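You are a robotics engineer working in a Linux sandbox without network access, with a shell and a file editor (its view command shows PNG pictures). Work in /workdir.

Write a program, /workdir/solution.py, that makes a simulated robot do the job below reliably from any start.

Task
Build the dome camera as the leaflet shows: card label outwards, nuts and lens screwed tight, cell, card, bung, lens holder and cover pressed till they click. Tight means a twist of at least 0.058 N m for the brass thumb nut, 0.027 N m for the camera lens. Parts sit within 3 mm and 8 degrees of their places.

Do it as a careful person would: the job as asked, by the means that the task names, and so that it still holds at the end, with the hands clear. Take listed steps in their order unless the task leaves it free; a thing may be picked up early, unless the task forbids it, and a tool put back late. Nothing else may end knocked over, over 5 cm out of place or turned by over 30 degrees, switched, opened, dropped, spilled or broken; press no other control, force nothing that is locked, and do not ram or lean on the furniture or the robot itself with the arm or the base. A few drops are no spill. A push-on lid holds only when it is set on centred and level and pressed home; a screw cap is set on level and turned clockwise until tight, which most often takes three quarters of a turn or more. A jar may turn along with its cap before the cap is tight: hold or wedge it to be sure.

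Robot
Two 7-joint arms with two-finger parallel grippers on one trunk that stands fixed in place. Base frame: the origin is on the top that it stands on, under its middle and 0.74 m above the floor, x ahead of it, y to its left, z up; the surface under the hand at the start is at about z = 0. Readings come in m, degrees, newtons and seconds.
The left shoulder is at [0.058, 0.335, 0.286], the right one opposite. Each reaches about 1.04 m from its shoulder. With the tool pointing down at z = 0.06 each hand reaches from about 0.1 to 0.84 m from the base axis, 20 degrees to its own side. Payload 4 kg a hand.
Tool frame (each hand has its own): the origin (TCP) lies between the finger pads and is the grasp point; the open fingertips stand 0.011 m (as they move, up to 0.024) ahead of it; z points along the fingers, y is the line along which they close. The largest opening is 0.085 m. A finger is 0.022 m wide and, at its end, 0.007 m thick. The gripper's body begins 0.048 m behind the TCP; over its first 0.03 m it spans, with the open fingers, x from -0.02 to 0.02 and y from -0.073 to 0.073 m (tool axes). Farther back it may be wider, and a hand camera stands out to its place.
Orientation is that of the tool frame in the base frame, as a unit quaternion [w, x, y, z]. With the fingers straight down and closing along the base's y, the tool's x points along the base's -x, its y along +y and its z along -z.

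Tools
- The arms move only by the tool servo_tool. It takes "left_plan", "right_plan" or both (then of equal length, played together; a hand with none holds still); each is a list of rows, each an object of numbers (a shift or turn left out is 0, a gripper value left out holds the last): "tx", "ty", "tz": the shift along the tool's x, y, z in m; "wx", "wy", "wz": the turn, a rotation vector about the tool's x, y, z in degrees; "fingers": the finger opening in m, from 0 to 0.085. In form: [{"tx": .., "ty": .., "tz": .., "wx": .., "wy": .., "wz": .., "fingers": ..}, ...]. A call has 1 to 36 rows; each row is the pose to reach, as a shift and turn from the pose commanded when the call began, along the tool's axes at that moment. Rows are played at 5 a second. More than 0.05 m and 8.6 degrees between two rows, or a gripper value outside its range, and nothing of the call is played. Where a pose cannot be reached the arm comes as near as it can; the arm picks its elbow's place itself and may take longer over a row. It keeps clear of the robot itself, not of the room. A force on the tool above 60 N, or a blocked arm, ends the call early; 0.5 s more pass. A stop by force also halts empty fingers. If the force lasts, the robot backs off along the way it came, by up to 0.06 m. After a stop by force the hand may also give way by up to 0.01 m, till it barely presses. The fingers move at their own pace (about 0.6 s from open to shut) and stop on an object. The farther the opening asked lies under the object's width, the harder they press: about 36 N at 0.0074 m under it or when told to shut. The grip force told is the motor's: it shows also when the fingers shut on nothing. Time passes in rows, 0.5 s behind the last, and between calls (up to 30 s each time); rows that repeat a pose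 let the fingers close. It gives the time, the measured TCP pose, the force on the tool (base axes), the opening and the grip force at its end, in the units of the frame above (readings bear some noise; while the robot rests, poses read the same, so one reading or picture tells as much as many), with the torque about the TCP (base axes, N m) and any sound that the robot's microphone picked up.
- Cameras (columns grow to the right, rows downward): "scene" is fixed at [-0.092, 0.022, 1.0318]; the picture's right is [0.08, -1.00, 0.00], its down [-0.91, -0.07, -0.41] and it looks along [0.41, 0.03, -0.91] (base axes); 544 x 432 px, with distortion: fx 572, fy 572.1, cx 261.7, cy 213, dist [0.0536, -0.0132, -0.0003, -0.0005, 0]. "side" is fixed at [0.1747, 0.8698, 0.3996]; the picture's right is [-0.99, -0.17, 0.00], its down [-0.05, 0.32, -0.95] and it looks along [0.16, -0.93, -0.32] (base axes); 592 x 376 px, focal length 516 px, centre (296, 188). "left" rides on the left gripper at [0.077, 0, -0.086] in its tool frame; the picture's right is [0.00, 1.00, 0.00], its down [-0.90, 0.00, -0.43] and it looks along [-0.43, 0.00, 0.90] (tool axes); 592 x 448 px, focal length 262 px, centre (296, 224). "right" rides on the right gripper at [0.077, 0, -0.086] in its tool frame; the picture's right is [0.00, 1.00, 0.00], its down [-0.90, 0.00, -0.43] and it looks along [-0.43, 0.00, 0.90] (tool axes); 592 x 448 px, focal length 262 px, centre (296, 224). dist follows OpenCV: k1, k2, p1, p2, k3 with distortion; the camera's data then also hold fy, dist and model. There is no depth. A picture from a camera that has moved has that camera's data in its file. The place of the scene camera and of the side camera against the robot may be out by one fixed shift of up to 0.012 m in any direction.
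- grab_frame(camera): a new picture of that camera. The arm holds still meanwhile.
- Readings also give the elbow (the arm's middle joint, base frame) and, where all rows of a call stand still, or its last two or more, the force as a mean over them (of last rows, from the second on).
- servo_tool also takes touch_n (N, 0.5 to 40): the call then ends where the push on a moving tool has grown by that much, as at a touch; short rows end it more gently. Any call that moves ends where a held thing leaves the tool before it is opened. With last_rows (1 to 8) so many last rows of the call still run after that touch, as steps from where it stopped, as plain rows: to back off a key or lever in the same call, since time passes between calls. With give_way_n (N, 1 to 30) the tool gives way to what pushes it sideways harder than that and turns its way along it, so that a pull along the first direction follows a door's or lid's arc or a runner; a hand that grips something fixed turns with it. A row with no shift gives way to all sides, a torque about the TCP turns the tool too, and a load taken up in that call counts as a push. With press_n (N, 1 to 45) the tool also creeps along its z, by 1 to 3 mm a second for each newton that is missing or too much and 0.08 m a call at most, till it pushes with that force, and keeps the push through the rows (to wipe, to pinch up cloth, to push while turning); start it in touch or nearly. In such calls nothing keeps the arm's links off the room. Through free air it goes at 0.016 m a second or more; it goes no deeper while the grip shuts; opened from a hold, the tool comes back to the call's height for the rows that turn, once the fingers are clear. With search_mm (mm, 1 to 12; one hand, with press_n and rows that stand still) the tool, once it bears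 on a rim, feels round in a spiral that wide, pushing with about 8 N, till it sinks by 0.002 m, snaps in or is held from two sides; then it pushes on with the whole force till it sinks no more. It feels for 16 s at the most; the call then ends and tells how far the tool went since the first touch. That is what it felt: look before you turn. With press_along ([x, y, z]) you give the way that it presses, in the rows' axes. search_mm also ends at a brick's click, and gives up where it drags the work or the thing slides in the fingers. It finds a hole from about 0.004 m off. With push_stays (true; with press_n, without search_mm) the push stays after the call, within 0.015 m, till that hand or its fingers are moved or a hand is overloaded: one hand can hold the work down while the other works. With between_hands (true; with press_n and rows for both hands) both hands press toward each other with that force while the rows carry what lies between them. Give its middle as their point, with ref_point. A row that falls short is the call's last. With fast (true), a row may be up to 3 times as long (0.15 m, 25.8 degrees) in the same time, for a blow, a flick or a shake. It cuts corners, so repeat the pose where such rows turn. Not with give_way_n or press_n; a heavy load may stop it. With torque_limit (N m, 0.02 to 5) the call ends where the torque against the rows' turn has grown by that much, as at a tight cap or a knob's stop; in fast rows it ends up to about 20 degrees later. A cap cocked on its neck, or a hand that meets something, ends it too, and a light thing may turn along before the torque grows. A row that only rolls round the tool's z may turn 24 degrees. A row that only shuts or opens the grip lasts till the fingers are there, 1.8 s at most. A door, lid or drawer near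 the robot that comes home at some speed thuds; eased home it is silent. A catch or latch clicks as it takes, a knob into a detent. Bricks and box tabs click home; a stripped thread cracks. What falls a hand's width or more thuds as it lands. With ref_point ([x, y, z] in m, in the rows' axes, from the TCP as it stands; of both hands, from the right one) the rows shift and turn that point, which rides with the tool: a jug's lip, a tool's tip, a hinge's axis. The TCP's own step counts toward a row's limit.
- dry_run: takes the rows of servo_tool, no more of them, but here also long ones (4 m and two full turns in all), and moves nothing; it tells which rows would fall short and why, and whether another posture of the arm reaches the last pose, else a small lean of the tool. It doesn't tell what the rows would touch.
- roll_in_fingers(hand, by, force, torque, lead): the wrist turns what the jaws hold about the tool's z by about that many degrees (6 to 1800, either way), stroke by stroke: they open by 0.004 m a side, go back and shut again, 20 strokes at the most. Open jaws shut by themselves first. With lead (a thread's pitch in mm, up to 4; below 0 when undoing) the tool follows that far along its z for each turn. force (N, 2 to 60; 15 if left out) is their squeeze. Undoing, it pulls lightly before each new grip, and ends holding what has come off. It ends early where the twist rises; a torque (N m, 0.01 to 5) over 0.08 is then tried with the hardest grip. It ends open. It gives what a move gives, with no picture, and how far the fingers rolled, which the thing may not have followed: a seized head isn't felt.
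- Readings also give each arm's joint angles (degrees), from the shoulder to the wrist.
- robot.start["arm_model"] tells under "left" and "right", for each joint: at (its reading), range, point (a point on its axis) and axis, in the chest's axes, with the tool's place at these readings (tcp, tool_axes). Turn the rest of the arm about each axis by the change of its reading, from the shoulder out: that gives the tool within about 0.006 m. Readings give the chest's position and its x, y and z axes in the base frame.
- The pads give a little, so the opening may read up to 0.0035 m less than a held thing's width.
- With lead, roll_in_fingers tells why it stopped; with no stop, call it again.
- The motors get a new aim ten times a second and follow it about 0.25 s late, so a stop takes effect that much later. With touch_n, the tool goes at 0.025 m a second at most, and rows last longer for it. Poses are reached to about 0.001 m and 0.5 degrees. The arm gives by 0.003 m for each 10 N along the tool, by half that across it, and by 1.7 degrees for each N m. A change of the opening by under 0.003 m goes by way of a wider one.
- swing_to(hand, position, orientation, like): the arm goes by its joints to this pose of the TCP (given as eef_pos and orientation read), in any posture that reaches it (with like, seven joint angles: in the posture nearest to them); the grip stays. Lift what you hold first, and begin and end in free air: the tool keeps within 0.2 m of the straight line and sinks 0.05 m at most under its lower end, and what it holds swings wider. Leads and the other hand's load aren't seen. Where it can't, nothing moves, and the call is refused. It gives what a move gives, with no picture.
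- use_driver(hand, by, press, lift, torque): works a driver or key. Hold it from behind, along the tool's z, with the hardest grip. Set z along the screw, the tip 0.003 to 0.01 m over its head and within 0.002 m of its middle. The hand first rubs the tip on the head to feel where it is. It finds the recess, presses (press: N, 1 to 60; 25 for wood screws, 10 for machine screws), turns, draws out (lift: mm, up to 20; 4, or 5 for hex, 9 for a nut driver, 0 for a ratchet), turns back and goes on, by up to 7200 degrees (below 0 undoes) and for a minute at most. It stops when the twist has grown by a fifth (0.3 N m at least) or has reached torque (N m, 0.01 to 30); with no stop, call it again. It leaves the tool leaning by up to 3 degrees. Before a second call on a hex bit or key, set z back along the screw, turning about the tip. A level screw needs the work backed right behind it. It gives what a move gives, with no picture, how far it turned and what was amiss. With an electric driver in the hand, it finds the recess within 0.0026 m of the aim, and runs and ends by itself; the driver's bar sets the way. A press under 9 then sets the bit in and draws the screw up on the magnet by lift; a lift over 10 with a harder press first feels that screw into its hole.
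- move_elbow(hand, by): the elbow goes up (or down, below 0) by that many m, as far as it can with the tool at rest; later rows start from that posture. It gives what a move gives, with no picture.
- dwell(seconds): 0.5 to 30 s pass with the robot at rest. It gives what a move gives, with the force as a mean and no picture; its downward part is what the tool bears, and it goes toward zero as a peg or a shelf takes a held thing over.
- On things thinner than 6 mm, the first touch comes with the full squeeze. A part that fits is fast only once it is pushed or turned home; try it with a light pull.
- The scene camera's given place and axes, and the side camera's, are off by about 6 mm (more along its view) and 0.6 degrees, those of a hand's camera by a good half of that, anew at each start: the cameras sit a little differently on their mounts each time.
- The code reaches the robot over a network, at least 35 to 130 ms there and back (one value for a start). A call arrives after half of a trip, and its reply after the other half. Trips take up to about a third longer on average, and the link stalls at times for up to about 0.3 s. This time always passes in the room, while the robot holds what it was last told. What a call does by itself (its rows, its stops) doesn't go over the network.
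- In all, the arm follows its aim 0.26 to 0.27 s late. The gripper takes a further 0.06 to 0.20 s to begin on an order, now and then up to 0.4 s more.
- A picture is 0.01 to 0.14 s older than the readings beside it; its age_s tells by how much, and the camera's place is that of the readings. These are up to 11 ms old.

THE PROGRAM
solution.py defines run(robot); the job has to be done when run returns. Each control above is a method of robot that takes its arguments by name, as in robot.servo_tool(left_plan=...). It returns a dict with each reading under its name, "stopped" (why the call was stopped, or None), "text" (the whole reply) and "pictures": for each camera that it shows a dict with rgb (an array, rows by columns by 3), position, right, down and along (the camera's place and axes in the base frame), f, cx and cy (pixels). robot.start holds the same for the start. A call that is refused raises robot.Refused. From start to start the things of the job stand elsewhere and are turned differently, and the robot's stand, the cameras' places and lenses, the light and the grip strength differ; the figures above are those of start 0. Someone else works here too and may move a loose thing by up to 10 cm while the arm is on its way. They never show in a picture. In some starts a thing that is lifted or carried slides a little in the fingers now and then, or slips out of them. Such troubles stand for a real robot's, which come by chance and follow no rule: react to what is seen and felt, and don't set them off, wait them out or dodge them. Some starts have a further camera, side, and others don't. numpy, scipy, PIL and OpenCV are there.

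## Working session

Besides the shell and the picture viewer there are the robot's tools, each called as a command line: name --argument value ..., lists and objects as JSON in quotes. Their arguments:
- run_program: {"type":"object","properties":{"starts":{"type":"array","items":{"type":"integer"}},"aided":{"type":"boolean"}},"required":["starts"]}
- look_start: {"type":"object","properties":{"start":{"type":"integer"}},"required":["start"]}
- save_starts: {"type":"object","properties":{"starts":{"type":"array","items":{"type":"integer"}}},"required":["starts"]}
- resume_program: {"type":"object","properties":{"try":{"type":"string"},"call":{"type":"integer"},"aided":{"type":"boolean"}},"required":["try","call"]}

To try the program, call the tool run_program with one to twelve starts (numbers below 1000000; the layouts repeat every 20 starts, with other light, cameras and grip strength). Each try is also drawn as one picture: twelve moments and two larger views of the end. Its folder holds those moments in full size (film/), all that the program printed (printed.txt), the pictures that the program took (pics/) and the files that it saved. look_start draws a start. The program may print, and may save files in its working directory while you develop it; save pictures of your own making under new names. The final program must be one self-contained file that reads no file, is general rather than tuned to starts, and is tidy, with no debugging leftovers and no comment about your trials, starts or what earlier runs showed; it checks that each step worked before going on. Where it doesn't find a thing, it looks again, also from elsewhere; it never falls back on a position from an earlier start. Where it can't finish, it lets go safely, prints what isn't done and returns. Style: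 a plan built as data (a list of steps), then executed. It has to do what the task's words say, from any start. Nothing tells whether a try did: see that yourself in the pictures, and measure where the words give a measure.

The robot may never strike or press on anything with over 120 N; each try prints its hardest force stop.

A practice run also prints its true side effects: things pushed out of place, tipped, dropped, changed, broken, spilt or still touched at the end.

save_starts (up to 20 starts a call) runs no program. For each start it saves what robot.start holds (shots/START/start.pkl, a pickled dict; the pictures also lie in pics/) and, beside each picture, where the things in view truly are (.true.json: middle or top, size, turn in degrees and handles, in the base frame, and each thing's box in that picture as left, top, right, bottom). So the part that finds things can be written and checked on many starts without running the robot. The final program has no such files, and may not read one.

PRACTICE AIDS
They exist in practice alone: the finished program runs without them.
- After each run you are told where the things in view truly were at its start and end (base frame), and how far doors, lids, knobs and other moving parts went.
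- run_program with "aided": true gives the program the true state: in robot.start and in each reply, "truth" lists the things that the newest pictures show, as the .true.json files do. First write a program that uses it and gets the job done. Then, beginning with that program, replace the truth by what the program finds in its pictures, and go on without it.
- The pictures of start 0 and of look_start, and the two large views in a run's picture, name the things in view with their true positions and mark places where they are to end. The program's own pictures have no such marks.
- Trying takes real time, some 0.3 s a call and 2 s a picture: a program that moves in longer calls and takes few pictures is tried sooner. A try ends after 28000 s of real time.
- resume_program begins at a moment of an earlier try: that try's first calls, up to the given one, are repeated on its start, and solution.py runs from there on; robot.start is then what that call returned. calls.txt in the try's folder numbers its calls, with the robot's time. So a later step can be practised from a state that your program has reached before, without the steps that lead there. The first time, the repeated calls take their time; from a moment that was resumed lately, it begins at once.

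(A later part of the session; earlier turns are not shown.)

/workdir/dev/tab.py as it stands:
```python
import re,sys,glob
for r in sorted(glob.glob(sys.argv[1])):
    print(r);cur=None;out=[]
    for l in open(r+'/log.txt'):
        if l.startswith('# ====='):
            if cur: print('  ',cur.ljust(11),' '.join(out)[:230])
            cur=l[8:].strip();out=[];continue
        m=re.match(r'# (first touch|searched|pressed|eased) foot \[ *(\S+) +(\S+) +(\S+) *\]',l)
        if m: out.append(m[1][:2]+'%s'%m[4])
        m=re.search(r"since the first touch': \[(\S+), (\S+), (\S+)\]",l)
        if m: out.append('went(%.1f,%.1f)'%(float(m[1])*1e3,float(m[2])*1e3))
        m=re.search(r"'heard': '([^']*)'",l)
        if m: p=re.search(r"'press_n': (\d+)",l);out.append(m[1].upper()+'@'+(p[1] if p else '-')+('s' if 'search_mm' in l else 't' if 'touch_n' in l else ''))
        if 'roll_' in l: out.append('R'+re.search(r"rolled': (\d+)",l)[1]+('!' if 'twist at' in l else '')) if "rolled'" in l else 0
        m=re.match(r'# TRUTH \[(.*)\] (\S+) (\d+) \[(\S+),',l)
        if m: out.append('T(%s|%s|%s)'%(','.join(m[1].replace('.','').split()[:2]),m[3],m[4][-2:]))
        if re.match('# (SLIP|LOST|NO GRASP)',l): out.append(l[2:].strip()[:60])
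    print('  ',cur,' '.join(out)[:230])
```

```bash
cd /workdir; grep -h -A3 "roll_" runs/010_start62/log.txt | grep -v PIC | grep -v dwell | cut -c1-600 | head -24; ./lg 010_start60 "===== capsule" 40 220
```

```text
370 t576 roll_ l 0 {'by': 360, 'force': 20, 'torque': 0.075, 'lead': 1.0} p [299.9 -39.9  66.3] yaw 59.5 tilt 0.3 F [-0.4, 0.3, -0.5] Tz -0.02 op 21.7 g 0 j3 -15 j7 51  {'fingers rolled': 360.0, 'strokes': 4} fingers rolled: 360.0 | strokes: 4
# rolled foot [-20.3 -20.1  38.1]
--
373 t608 roll_ l 0 {'by': 360, 'force': 20, 'torque': 0.075, 'lead': 1.0} p [300.2 -39.8  65.9] yaw 59.7 tilt 0.6 F [0.7, -0.3, -0.1] Tz -0.03 op 21.7 g 0 j3 -21 j7 46  {'fingers rolled': 360.0, 'strokes': 4} fingers rolled: 360.0 | strokes: 4
# rolled foot [-20.2 -19.9  37.7]
--
376 t641 roll_ l 0 {'by': 360, 'force': 20, 'torque': 0.075, 'lead': 1.0} p [300.2 -39.5  64.6] yaw 60.1 tilt 0.9 F [0.2, 0.2, -0.2] Tz 0.01 op 21.7 g 0 j3 -25 j7 43  {'fingers rolled': 360.0, 'strokes': 4} fingers rolled: 360.0 | strokes: 4
# rolled foot [-20.3 -19.9  36.4]
--
379 t674 roll_ l 0 {'by': 360, 'force': 20, 'torque': 0.075, 'lead': 1.0} p [300.3 -38.7  63.8] yaw 60.1 tilt 1.3 F [-1.1, -0.1, 0.5] Tz 0.03 op 21.7 g 0 j3 -26 j7 42  {'fingers rolled': 360.0, 'strokes': 4} fingers rolled: 360.0 | strokes: 4
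# rolled foot [-20.3 -19.2  35.6]
--
382 t717 roll_ l 0 {'by': 360, 'force': 20, 'torque': 0.075, 'lead': 1.0} p [298.9 -37.4  63.5] yaw -86.1 tilt 0.9 F [-0.3, -0.4, 0.6] Tz -0.02 op 20.7 g 0 j3 -61 j7 160  {'fingers rolled': 360.0, 'strokes': 6} fingers rolled: 360.0 | strokes: 6
# rolled foot [-21.4 -17.6  35.3]
--
385 t774 roll_ l 0 {'by': 360, 'force': 20, 'torque': 0.075, 'lead': 1.0} p [299.1 -38.1  63.8] yaw 85.2 tilt 1.0 F [0.4, 0.4, 0.6] Tz 0.01 op 21.4 g 0 j3 -21 j7 21  {'fingers rolled': 360.0, 'strokes': 7} fingers rolled: 360.0 | strokes: 7
# rolled foot [-21.4 -18.4  35.6]
--
388 t792 roll_ l 0 {'by': 360, 'force': 20, 'torque': 0.075, 'lead': 1.0} p [299.6 -38.1  63.6] yaw -23.8 tilt 0.8 F [0.1, 0.0, 0.4] Tz -0.03 op 21.4 g 0 j3 -49 j7 106 the twist at the wrist rose to the torque asked for {'fingers rolled': 96.0, 'strokes': 3} fingers rolled: 96.0 | strokes: 3 | stopped: the twist at the wrist rose to the torque asked for
# rolled foot [-20.9 -18.1  35.4]
--
421 t845 roll_ r 0 {'by': 360, 'force': 20, 'torque': 0.075, 'lead': 1.0} p [299.8   1.1  69.9] yaw -82.6 tilt 0.4 F [-0.1, 0.4, 0.8] Tz 0.02 op 0.1 g 30 j3 -2 j7 41 the grip shut on nothing {'heard': 'thud', 'fingers rolled': 20.0, 'strokes': 1} heard: thud | fingers rolled: 20.0 | strokes: 1 | stopped: the grip shut on nothing
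# rolled foot [-20.1  20.7  40.5]
--
# ===== capsule
100 t167 servo l 18 p [323. 426.3 519.5] yaw 164.6 tilt 0.0 F [-1.2, 0.3, 0.6] Tz -0.02 op 16.8 g 0 
101 t172 servo r 15 p [153.9 -23.8 106.1] yaw -60.1 tilt 0.1 F [0.0, -0.3, 0.5] Tz 0.02 op 25.0 g 0 
# truth [0.152, -0.025, 0.012] -26.0 0
# seen [152.0337 -25.1607 0. ] 0.0 moved [ 0.0337 -0.1607 0. ] [0.5099]
104 t174 servo r 2 p [153.1 -24.5 54.2] yaw -60.1 tilt 0.0 F [0.0, -0.4, -1.5] Tz 0.01 op 25.0 g 0 
105 t176 servo r 1 p [151.8 -24.6 54.4] yaw -60.1 tilt 0.1 F [0.0, -0.4, 0.2] Tz 0.0 op 25.0 g 0 
106 t176 servo r 1 p [152. -25.8 54.5] yaw -60.1 tilt 0.1 F [-0.9, 0.0, -0.3] Tz 0.01 op 25.0 g 0 
107 t177 servo r 1 p [151.8 -24.6 54.7] yaw -60.1 tilt 0.1 F [0.7, 0.4, 0.3] Tz 0.0 op 25.0 g 0 
108 t178 servo r 1 {'touch_n': 5} p [151.6 -25.4 36.9] yaw -60.1 tilt 0.1 F [0.7, 0.0, -0.7] Tz 0.01 op 25.0 g 0 
109 t179 servo r 1 p [151.6 -25.3 37.2] yaw -60.1 tilt 0.1 F [0.5, -0.9, 0.8] Tz 0.01 op 25.0 g 0 
# again [ 0.1183 -0.2415 0. ] [0.6511]
112 t182 servo r 2 p [151.6 -25.3 37.2] yaw -60.1 tilt 0.1 F [0.0, 0.2, -1.0] Tz 0.02 op 13.0 g 32 
113 t184 servo r 1 {'touch_n': 15} p [151.7 -25.5 67.2] yaw -60.1 tilt 0.2 F [-0.2, -0.4, 0.1] Tz -0.03 op 0.0 g 26 
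# SLIP
114 t185 servo r 1 p [151.2 -24.5 107.5] yaw -60.1 tilt 0.2 F [-0.5, -0.3, -0.2] Tz 0.0 op 24.9 g 0 
115 t186 servo r 1 p [151.1 -24.5 107.5] yaw -60.1 tilt 0.2 F [0.3, -0.4, 0.4] Tz 0.02 op 24.9 g 0 
# truth [0.143, -0.036, 0.007] -41.0 90
# seen [149.3778 -28.6246 0. ] 0.0 moved [-2.6222 -3.6246 0. ] [0.0015]
118 t189 servo r 2 p [149.3 -28.7 54.3] yaw -60.1 tilt 0.1 F [-0.2, 0.5, 0.2] Tz -0.05 op 24.9 g 0 
119 t190 servo r 1 {'touch_n': 5} p [149.3 -29.1 36.7] yaw -60.1 tilt 0.1 F [0.3, -0.1, -0.8] Tz -0.02 op 24.9 g 0 
120 t191 servo r 1 p [149.3 -28.9 37.1] yaw -60.1 tilt 0.2 F [0.2, 0.4, -0.3] Tz 0.02 op 24.9 g 0 
# again [0.5792 0.1322 0. ] [0.]
123 t193 servo r 2 p [149.3 -29. 36.9] yaw -60.1 tilt 0.1 F [-0.6, 0.6, 0.5] Tz 0.01 op 0.0 g 27 
124 t195 servo r 1 {'touch_n': 15} p [149.7 -28.8 66.4] yaw -60.1 tilt 0.2 F [-0.1, 0.0, 1.1] Tz 0.04 op 0.0 g 26 
# SLIP
125 t196 servo r 1 p [149.7 -29. 106.3] yaw -60.2 tilt 0.2 F [0.1, -0.6, 0.3] Tz 0.03 op 25.0 g 0 
126 t198 servo r 1 p [151.8 -25.3 106.6] yaw -60.2 tilt 0.1 F [0.1, -0.1, 0.5] Tz -0.04 op 25.0 g 0 
# truth [0.143, -0.036, 0.006] -41.0 90
# seen [148.666 -27.9634 0. ] 0.0 moved [-3.334 -2.9634 0. ] [0.]
129 t200 servo r 2 p [148.7 -28.8 54.2] yaw -60.1 tilt 0.1 F [-0.2, 0.1, -0.3] Tz -0.02 op 25.0 g 0 
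130 t201 servo r 1 p [148.9 -27.9 54.2] yaw -60.1 tilt 0.2 F [-0.6, -1.0, 0.0] Tz 0.0 op 25.0 g 0 
131 t202 servo r 1 {'touch_n': 5} p [149.3 -28.1 37.1] yaw -60.2 tilt 0.1 F [0.0, -0.6, 0.5] Tz 0.03 op 25.0 g 0 
132 t203 servo r 1 p [149.3 -28.3 37. ] yaw -60.1 tilt 0.2 F [0.1, 0.1, 0.4] Tz 0.02 op 25.0 g 0 
133 t204 servo r 1 p [149.4 -27.9 36.7] yaw -60.2 tilt 0.2 F [0.2, -0.3, 1.6] Tz 0.0 op 25.0 g 0 
134 t205 servo r 1 p [148.3 -28.1 37.1] yaw -60.1 tilt 0.1 F [1.1, -0.6, 1.9] Tz 0.01 op 25.0 g 0 
# again [-0.1245 0.282 0. ] [0.]
137 t207 servo r 2 p [148.4 -28.1 36.7] yaw -60.3 tilt 0.2 F [-1.2, 0.5, 2.6] Tz 0.0 op 0.0 g 23 
138 t208 servo r 1 {'touch_n': 15} p [148. -29.1 39.4] yaw -60.1 tilt 0.1 F [0.4, -0.2, -1.3] Tz 0.01 op 0.0 g 26 S1: the held thing left the tool  S1: the held thing left the tool; the commanded pose is now the measured
# SLIP
```

```bash
cd /workdir; ./lg 010_start62 "===== card" 32 170; for k in cell capsule bung card "blue board" spacer "green board" nut "lamp ring" "lens" collar cover; do echo -n "$k: "; for r in runs/010_start{20,25,40,42,45,60,62}; do awk -v k="# ===== $k" '$0==k{f=1} f&&/touch_n.: 15/{print; exit}' $r/log.txt | grep -oE "op [0-9.]+ g [0-9]+" | tr '\n' '|'; done; echo; done
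```

```text
# ===== card
157 t262 servo l 18 p [336.8 374.5 519.9] yaw 127.8 tilt 0.3 F [-0.4, -0.3, -1.0] Tz 0.02 op 22.3 g 0 
158 t268 servo r 26 p [254.4 230. 121. ] yaw -89.8 tilt 0.6 F [-1.0, -1.1, 0.1] Tz -0.01 op 21.8 g 0 
# truth [0.253, 0.23, 0.024] -90.0 0
161 t270 servo r 2 p [254.8 231.6 67.7] yaw -89.8 tilt 0.6 F [-0.3, 0.7, -0.2] Tz 0.03 op 21.8 g 0 
162 t271 servo r 1 p [254.3 230.5 70.1] yaw -89.8 tilt 0.0 F [-0.1, -0.2, 0.1] Tz -0.04 op 21.8 g 0 
163 t272 servo r 1 p [255.2 229.4 70.2] yaw -89.8 tilt 0.0 F [0.6, 0.3, 0.2] Tz 0.04 op 21.8 g 0 
164 t273 servo r 1 p [255.1 229.5 70.2] yaw -89.8 tilt 0.0 F [-1.0, -0.2, 0.0] Tz -0.03 op 21.8 g 0 
165 t274 servo r 1 {'touch_n': 5} p [255.3 230.4 52.2] yaw -89.8 tilt 0.2 F [0.4, 0.2, 0.4] Tz 0.0 op 21.8 g 0 
166 t275 servo r 1 p [255.3 230.5 52.6] yaw -89.8 tilt 0.0 F [-0.1, -0.2, 0.9] Tz 0.04 op 21.8 g 0 
169 t278 servo r 2 p [253.7 230.6 53. ] yaw -89.8 tilt 0.2 F [-2.8, 0.9, -0.2] Tz -0.03 op 2.0 g 31 
170 t279 servo r 1 {'touch_n': 15} p [256.1 230.7 83.8] yaw -89.9 tilt 0.0 F [0.2, 0.7, -0.2] Tz 0.0 op 2.0 g 31 
# seat yaw ((5.90), -90, (0.00))
171 t282 servo r 11 p [276.1 -21. 94.7] yaw -89.9 tilt 0.0 F [-0.1, 0.7, -0.8] Tz -0.04 op 2.0 g 32 
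# held [-0.6039 0. 44.6961] fit x [-0.7571 0.1047 44.6961] fit xz [-0.5042 0.0807 44.3269] 0.18 [0.]
# true in hand [ 0.1003 -0.1999 28.2 ] 0 believed [-0.6039 0. 28.6961]
174 t284 servo r 1 p [275.5 -20.5 79.2] yaw -89.9 tilt 0.2 F [-0.2, -0.5, 0.2] Tz 0.03 op 2.0 g 32 
175 t285 servo r 1 p [273.7 -20.6 78.4] yaw -89.9 tilt 0.0 F [-0.2, 0.3, -0.1] Tz 0.0 op 2.0 g 31 
176 t286 servo r 1 p [272.4 -18.9 78.4] yaw -89.9 tilt 0.2 F [0.2, -0.6, -0.7] Tz 0.0 op 2.0 g 32 
177 t287 servo r 1 p [273.8 -19. 78.6] yaw -89.9 tilt 0.0 F [0.4, 0.4, 0.1] Tz 0.01 op 2.0 g 31 
178 t288 servo r 1 {'touch_n': 3} p [273.6 -19.8 65.9] yaw -89.9 tilt 0.2 F [0.0, -0.7, -2.2] Tz 0.0 op 2.0 g 32 S1: touch  S1: touch
# first touch foot [-46.3 -0.1 21.5]
180 t292 servo r 5 {'press_n': 6, 'search_mm': 3} p [273.5 -19.4 60.4] yaw -89.9 tilt 0.0 F [-1.4, -0.7, 1.1] Tz 0.05 op 2.0 g 32 S5: sank {'went': [-0.0001, 0.0, -0.0045
# searched foot [-46.5 -0. 15.7]
181 t294 servo r 8 {'press_n': 6} p [273.6 -19.3 60.3] yaw -89.9 tilt 0.0 F [-2.3, -2.0, 7.8] Tz 0.0 op 2.0 g 32 
# press 6 foot [-46.4 0.1 15.6]
182 t296 servo r 8 {'press_n': 10} p [273.7 -19.2 60.1] yaw -89.9 tilt 0.2 F [-2.6, -2.1, 10.6] Tz 0.03 op 2.0 g 32 
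# press 10 foot [-46.3 0.1 15.4]
183 t299 servo r 8 {'press_n': 14} p [273.7 -19.1 60.1] yaw -89.9 tilt 0.2 F [-1.9, -3.6, 14.8] Tz -0.04 op 2.0 g 32 
# press 14 foot [-46.3 0.2 15.4]
184 t301 servo r 8 {'press_n': 18} p [273.9 -19. 60. ] yaw -89.9 tilt 0.2 F [-2.1, -4.0, 16.7] Tz -0.01 op 2.0 g 32 
# press 18 foot [-46.1 0.3 15.3]
cell: op 14.6 g 23|op 14.6 g 42|op 14.3 g 27|op 13.9 g 38|op 14.6 g 23|op 14.2 g 34|op 13.7 g 38|
capsule: op 12.8 g 23|op 0.1 g 34|op 13.0 g 26|op 12.7 g 38|op 13.0 g 23|op 0.0 g 26|op 12.9 g 38|
bung: op 18.8 g 23|op 18.9 g 42|op 18.8 g 27|op 18.8 g 38|op 18.6 g 23|op 18.8 g 33|op 18.7 g 38|
card: op 1.9 g 16|op 2.0 g 36|op 1.8 g 21|op 2.0 g 31|op 2.1 g 18|op 2.0 g 27|op 2.0 g 31|
blue board: op 56.0 g 23|op 55.9 g 41|op 56.1 g 26|op 55.8 g 38|op 56.0 g 23|op 56.0 g 33|op 56.0 g 38|
spacer: op 11.6 g 23|op 11.6 g 42|op 12.2 g 26|op 11.2 g 38|op 11.4 g 23|op 11.5 g 33|op 12.0 g 38|
green board: op 56.2 g 23|op 56.2 g 42|op 55.9 g 26|op 56.0 g 38|op 55.6 g 23|op 55.9 g 33|op 56.1 g 38|
nut: op 14.1 g 23|op 14.1 g 42|op 14.3 g 27|op 13.5 g 38|op 13.8 g 23|op 14.0 g 0|op 13.9 g 38|
lamp ring: op 49.9 g 42|op 50.1 g 38|op 49.9 g 23|op 49.9 g 38|
lens: op 19.9 g 42|op 20.0 g 38|op 20.1 g 23|op 19.9 g 38|
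collar: op 30.2 g 42|op 30.8 g 38|op 29.8 g 23|op 30.8 g 38|
cover: op 53.0 g 42|op 53.2 g 38|op 53.1 g 23|op 53.0 g 38|
```

```bash
cd /workdir; python dev/tab.py 'runs/010_start[46][25]'; ./lg 010_start62 "===== lens$" 60 200 | tail -32
```

```text
runs/010_start42
   cell        fi20. went(0.0,0.6) SNAP@6s se14.4 ea10.7 T(7,-45|0|14)
   capsule     fi21.8 went(-0.5,1.5) se14. ea14.1 T(6,45|0|14)
   bung        fi20.8 went(-1.1,0.8) se18.8 SNAP@10 ea16.5 T(44,-21|2|16)
   card        fi22.7 went(-0.1,-0.1) SNAP@6s se16.1 ea15.5 T(-46,1|1|16)
   blue board  fi19.9 ea19.9 T(-1,-0|0|02)
   spacer      fi40.9 went(-2.8,1.0) se19.6 ea19.6 T(-21,-20|0|22)
   spacer      fi42.7 went(-0.4,-0.5) se21.3 ea21.3 T(-21,20|0|22)
   spacer      fi21.2 ea21.2 T(20,-0|0|22)
   green board fi42.3 went(-0.6,0.6) se32.7 ea32.6 T(-1,-0|0|34)
   nut         fi42.6 pr39.4 R360 R360 R360 R360 R360 R360 R2! T(-21,-19|0|35)
   nut         fi43. pr43. THUD, THUD@- R31
   nut         fi41.4 pr41.2 R170 T(29,1|92|16)
   lens holder NO GRASP
   lamp ring   fi51.9 went(5.7,3.9) se39.4 ea39.6 T(6,5|20|24)
   lens        fi46.5 pr45.1 R260
   collar      fi48.4 ea48. T(3,-1|20|36)
   cover fi29.5 ea21.
runs/010_start45
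   cell        fi20.4 went(0.2,-0.1) SNAP@6s se15.3 ea10.8 T(7,-45|1|14)
   capsule     fi22.8 went(0.8,-2.2) se13.9 ea14. T(8,44|0|14)
   bung        fi23.3 went(2.8,-0.8) se19.3 SNAP@14 ea16.3 T(47,-22|1|16)
   card        fi27.2 went(0.2,-0.1) SNAP@6s se15.6 ea8.1 T(-46,-1|1|16)
   blue board  fi20. ea20. T(-1,-1|0|02)
   spacer      fi25.4 went(0.1,0.8) se20.5 ea20.5 T(-20,-20|0|22)
   spacer      fi21.4 ea21.3 T(-20,19|0|22)
   spacer      NO GRASP
   green board fi42.3 went(0.7,0.7) se33. ea33.3 T(1,-0|8|28)
   nut         fi39.2 pr39.2 R360 R360 R360 R360 R360 R327! T(-20,-20|0|35)
   nut         fi39.2 pr39.1 R360 R360 R360 R360 R360 R360 R31! T(-19,21|0|35)
   nut         SLIP fi42.1 pr39. R360 R360 R360 R360 R360 R360 R71! T(22,-0|0|35)
   lens holder NO GRASP
   lamp ring   fi44.8 ea44.8 T(0,-1|0|45)
   lens        fi45.6 pr43.5 R360 R360 R360 R360 R360 R360 R360 R360 T(3,-0|3|41)
   collar      fi61.3 went(3.9,-1.3) se51.9 ea51.8 T(5,-0|2|51)
   cover SNAP@-t fi14.6 ea8.1
runs/010_start62
   cell        fi23.7 went(0.2,0.2) SNAP@6s se15.2 ea10.1 T(6,-45|0|14)
   capsule     fi13.4 ea13.4 T(6,45|0|14)
   bung        fi21.1 went(-0.8,-0.4) se17.6 SNAP@10 ea15.9 T(45,-22|1|16)
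   card        fi21.5 went(-0.1,0.0) SNAP@6s se15.7 ea15.5 T(-46,1|0|16)
   blue board  fi20.1 ea20.2 T(0,-0|0|02)
   spacer      fi21.5 ea21.5 T(-20,-19|0|22)
   spacer      fi42.1 went(-3.1,0.4) se21.3 ea21.2 T(-23,20|0|22)
   spacer      fi42.4 went(-3.1,0.2) se20.8 ea20.8 T(19,-0|0|22)
   green board fi43.2 went(-1.6,1.4) se33.3 ea33.4 T(-2,1|0|34)
   nut         fi42.9 pr42.8 R360 R360 R360 R360 R360 R360 R96! T(-21,-18|0|35)
   nut         fi43.4 pr43.3 THUD@- R20
   nut         fi48. pr47.8 R180
   lens holder NO GRASP
   lamp ring   fi46. ea46. T(1,1|22|32)
   lens        fi46.4 pr46. R360 R360 R360 R360 R60
   collar      fi53.6 went(-6.0,-8.4) se46.8 ea46.7 T(-12,-0|31|32)
   cover fi27.2 ea23.4
# [(-150.0, [0.043, 0.065])]
525 t1069 roll_ r 0 {'by': 360, 'force': 20, 'torque': 0.04, 'lead': 1.0} p [318.4 -18.9 78.4] yaw 90.0 tilt 0.5 F [-0.4, 0.4, -0.1] Tz 0.01 op 29.6 g 0 {'fingers rolled': 360.0, 'strokes': 3} fingers
# rolled foot [-1.3 1.4 44.8]
# [(-140.0, [0.043, 0.064])]
528 t1103 roll_ r 0 {'by': 360, 'force': 20, 'torque': 0.04, 'lead': 1.0} p [318.7 -19.3 79.5] yaw 90.1 tilt 0.9 F [1.3, -0.3, -0.5] Tz -0.01 op 29.3 g 0 {'fingers rolled': 360.0, 'strokes': 3} finger
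# rolled foot [-0.8 1.1 45.9]
# [(-137.0, [0.041, 0.065])]
531 t1124 roll_ r 0 {'by': 360, 'force': 20, 'torque': 0.04, 'lead': 1.0} p [318.8 -19.7 78.7] yaw -149.6 tilt 0.9 F [0.5, 0.4, -0.4] Tz 0.01 op 0.0 g 30 the grip shut on nothing {'fingers rolled': 60
# rolled foot [-1. 0.1 45.1]
# []
534 t1126 servo r 2 p [319. -20.2 80.6] yaw -149.6 tilt 0.9 F [-1.4, -2.0, 4.1] Tz 0.0 op 22.9 g 0 
535 t1127 servo r 2 p [318.3 -19.7 140.2] yaw -149.7 tilt 0.9 F [-0.7, -0.8, -0.9] Tz -0.02 op 22.9 g 0 
# ===== collar
538 t1133 servo r 16 p [ 325.7 -414.2 520.4] yaw 140.1 tilt 0.3 F [-0.8, 0.5, 0.0] Tz 0.01 op 22.9 g 0 
539 t1137 servo l 16 p [444.7 9.2 109.2] yaw 89.8 tilt 0.2 F [-0.7, -0.1, -0.1] Tz 0.04 op 43.1 g 0 
# truth [0.444, 0.013, 0.017] -24.0 0
# seen [444.1035 12.563 8.3 ] 0.0 moved [-0.8965 0.563 0. ] [0.6505]
542 t1140 servo l 2 p [443.9 10.2 58.2] yaw 89.8 tilt 0.1 F [0.3, 0.1, 0.0] Tz -0.02 op 43.1 g 0 
543 t1140 servo l 1 p [443.9 11.2 57.5] yaw 89.8 tilt 0.2 F [-0.2, -0.1, -0.3] Tz 0.02 op 43.1 g 0 
544 t1141 servo l 1 p [445.2 13. 55.5] yaw 90.0 tilt 0.2 F [-1.1, 0.3, 0.6] Tz 0.0 op 43.1 g 0 
545 t1142 servo l 1 p [444.1 12.6 55.6] yaw 89.8 tilt 0.2 F [1.0, 0.5, -0.2] Tz 0.03 op 43.1 g 0 
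546 t1143 servo l 1 {'touch_n': 5} p [443.3 12. 38.2] yaw 89.8 tilt 0.2 F [-0.2, -0.7, 0.8] Tz 0.0 op 43.1 g 0 
547 t1144 servo l 1 p [443.4 12. 38.6] yaw 89.8 tilt 0.2 F [0.1, -0.1, -0.4] Tz 0.01 op 43.1 g 0 
548 t1145 servo l 1 p [443.2 12.9 37. ] yaw 89.8 tilt 0.2 F [0.6, 0.6, 0.0] Tz -0.02 op 43.1 g 0 
549 t1146 servo l 1 p [444.3 12.9 38.4] yaw 90.0 tilt 0.2 F [-0.8, -0.9, 0.8] Tz -0.01 op 43.1 g 0 
# again [-0.1117 0.1253 0. ] [0.5262]
552 t1148 servo l 2 p [444.6 12.5 38.5] yaw 90.0 tilt 0.0 F [-0.3, 0.2, 0.2] Tz 0.0 op 30.8 g 38 
553 t1150 servo l 1 {'touch_n': 15} p [444.9 13.2 67.7] yaw 90.0 tilt 0.2 F [0.8, -0.1, 0.8] Tz 0.01 op 30.8 g 38 
# seat yaw (6.0, 90, (0.00))
554 t1153 servo l 9 p [320.1 -20. 120.2] yaw 89.8 tilt 0.2 F [-0.6, 0.7, 0.9] Tz -0.02 op 30.8 g 38 
# held [-0.063 0. 30.2 ] fit x [-1.4885 -0.1668 30.2 ] fit xz [-3.074 -0.1713 31.9126] 2.20 [0.2486]
# true in hand [-0.758 0.4 20.4979] 1 believed [-0.063 0. 21.2 ]
```

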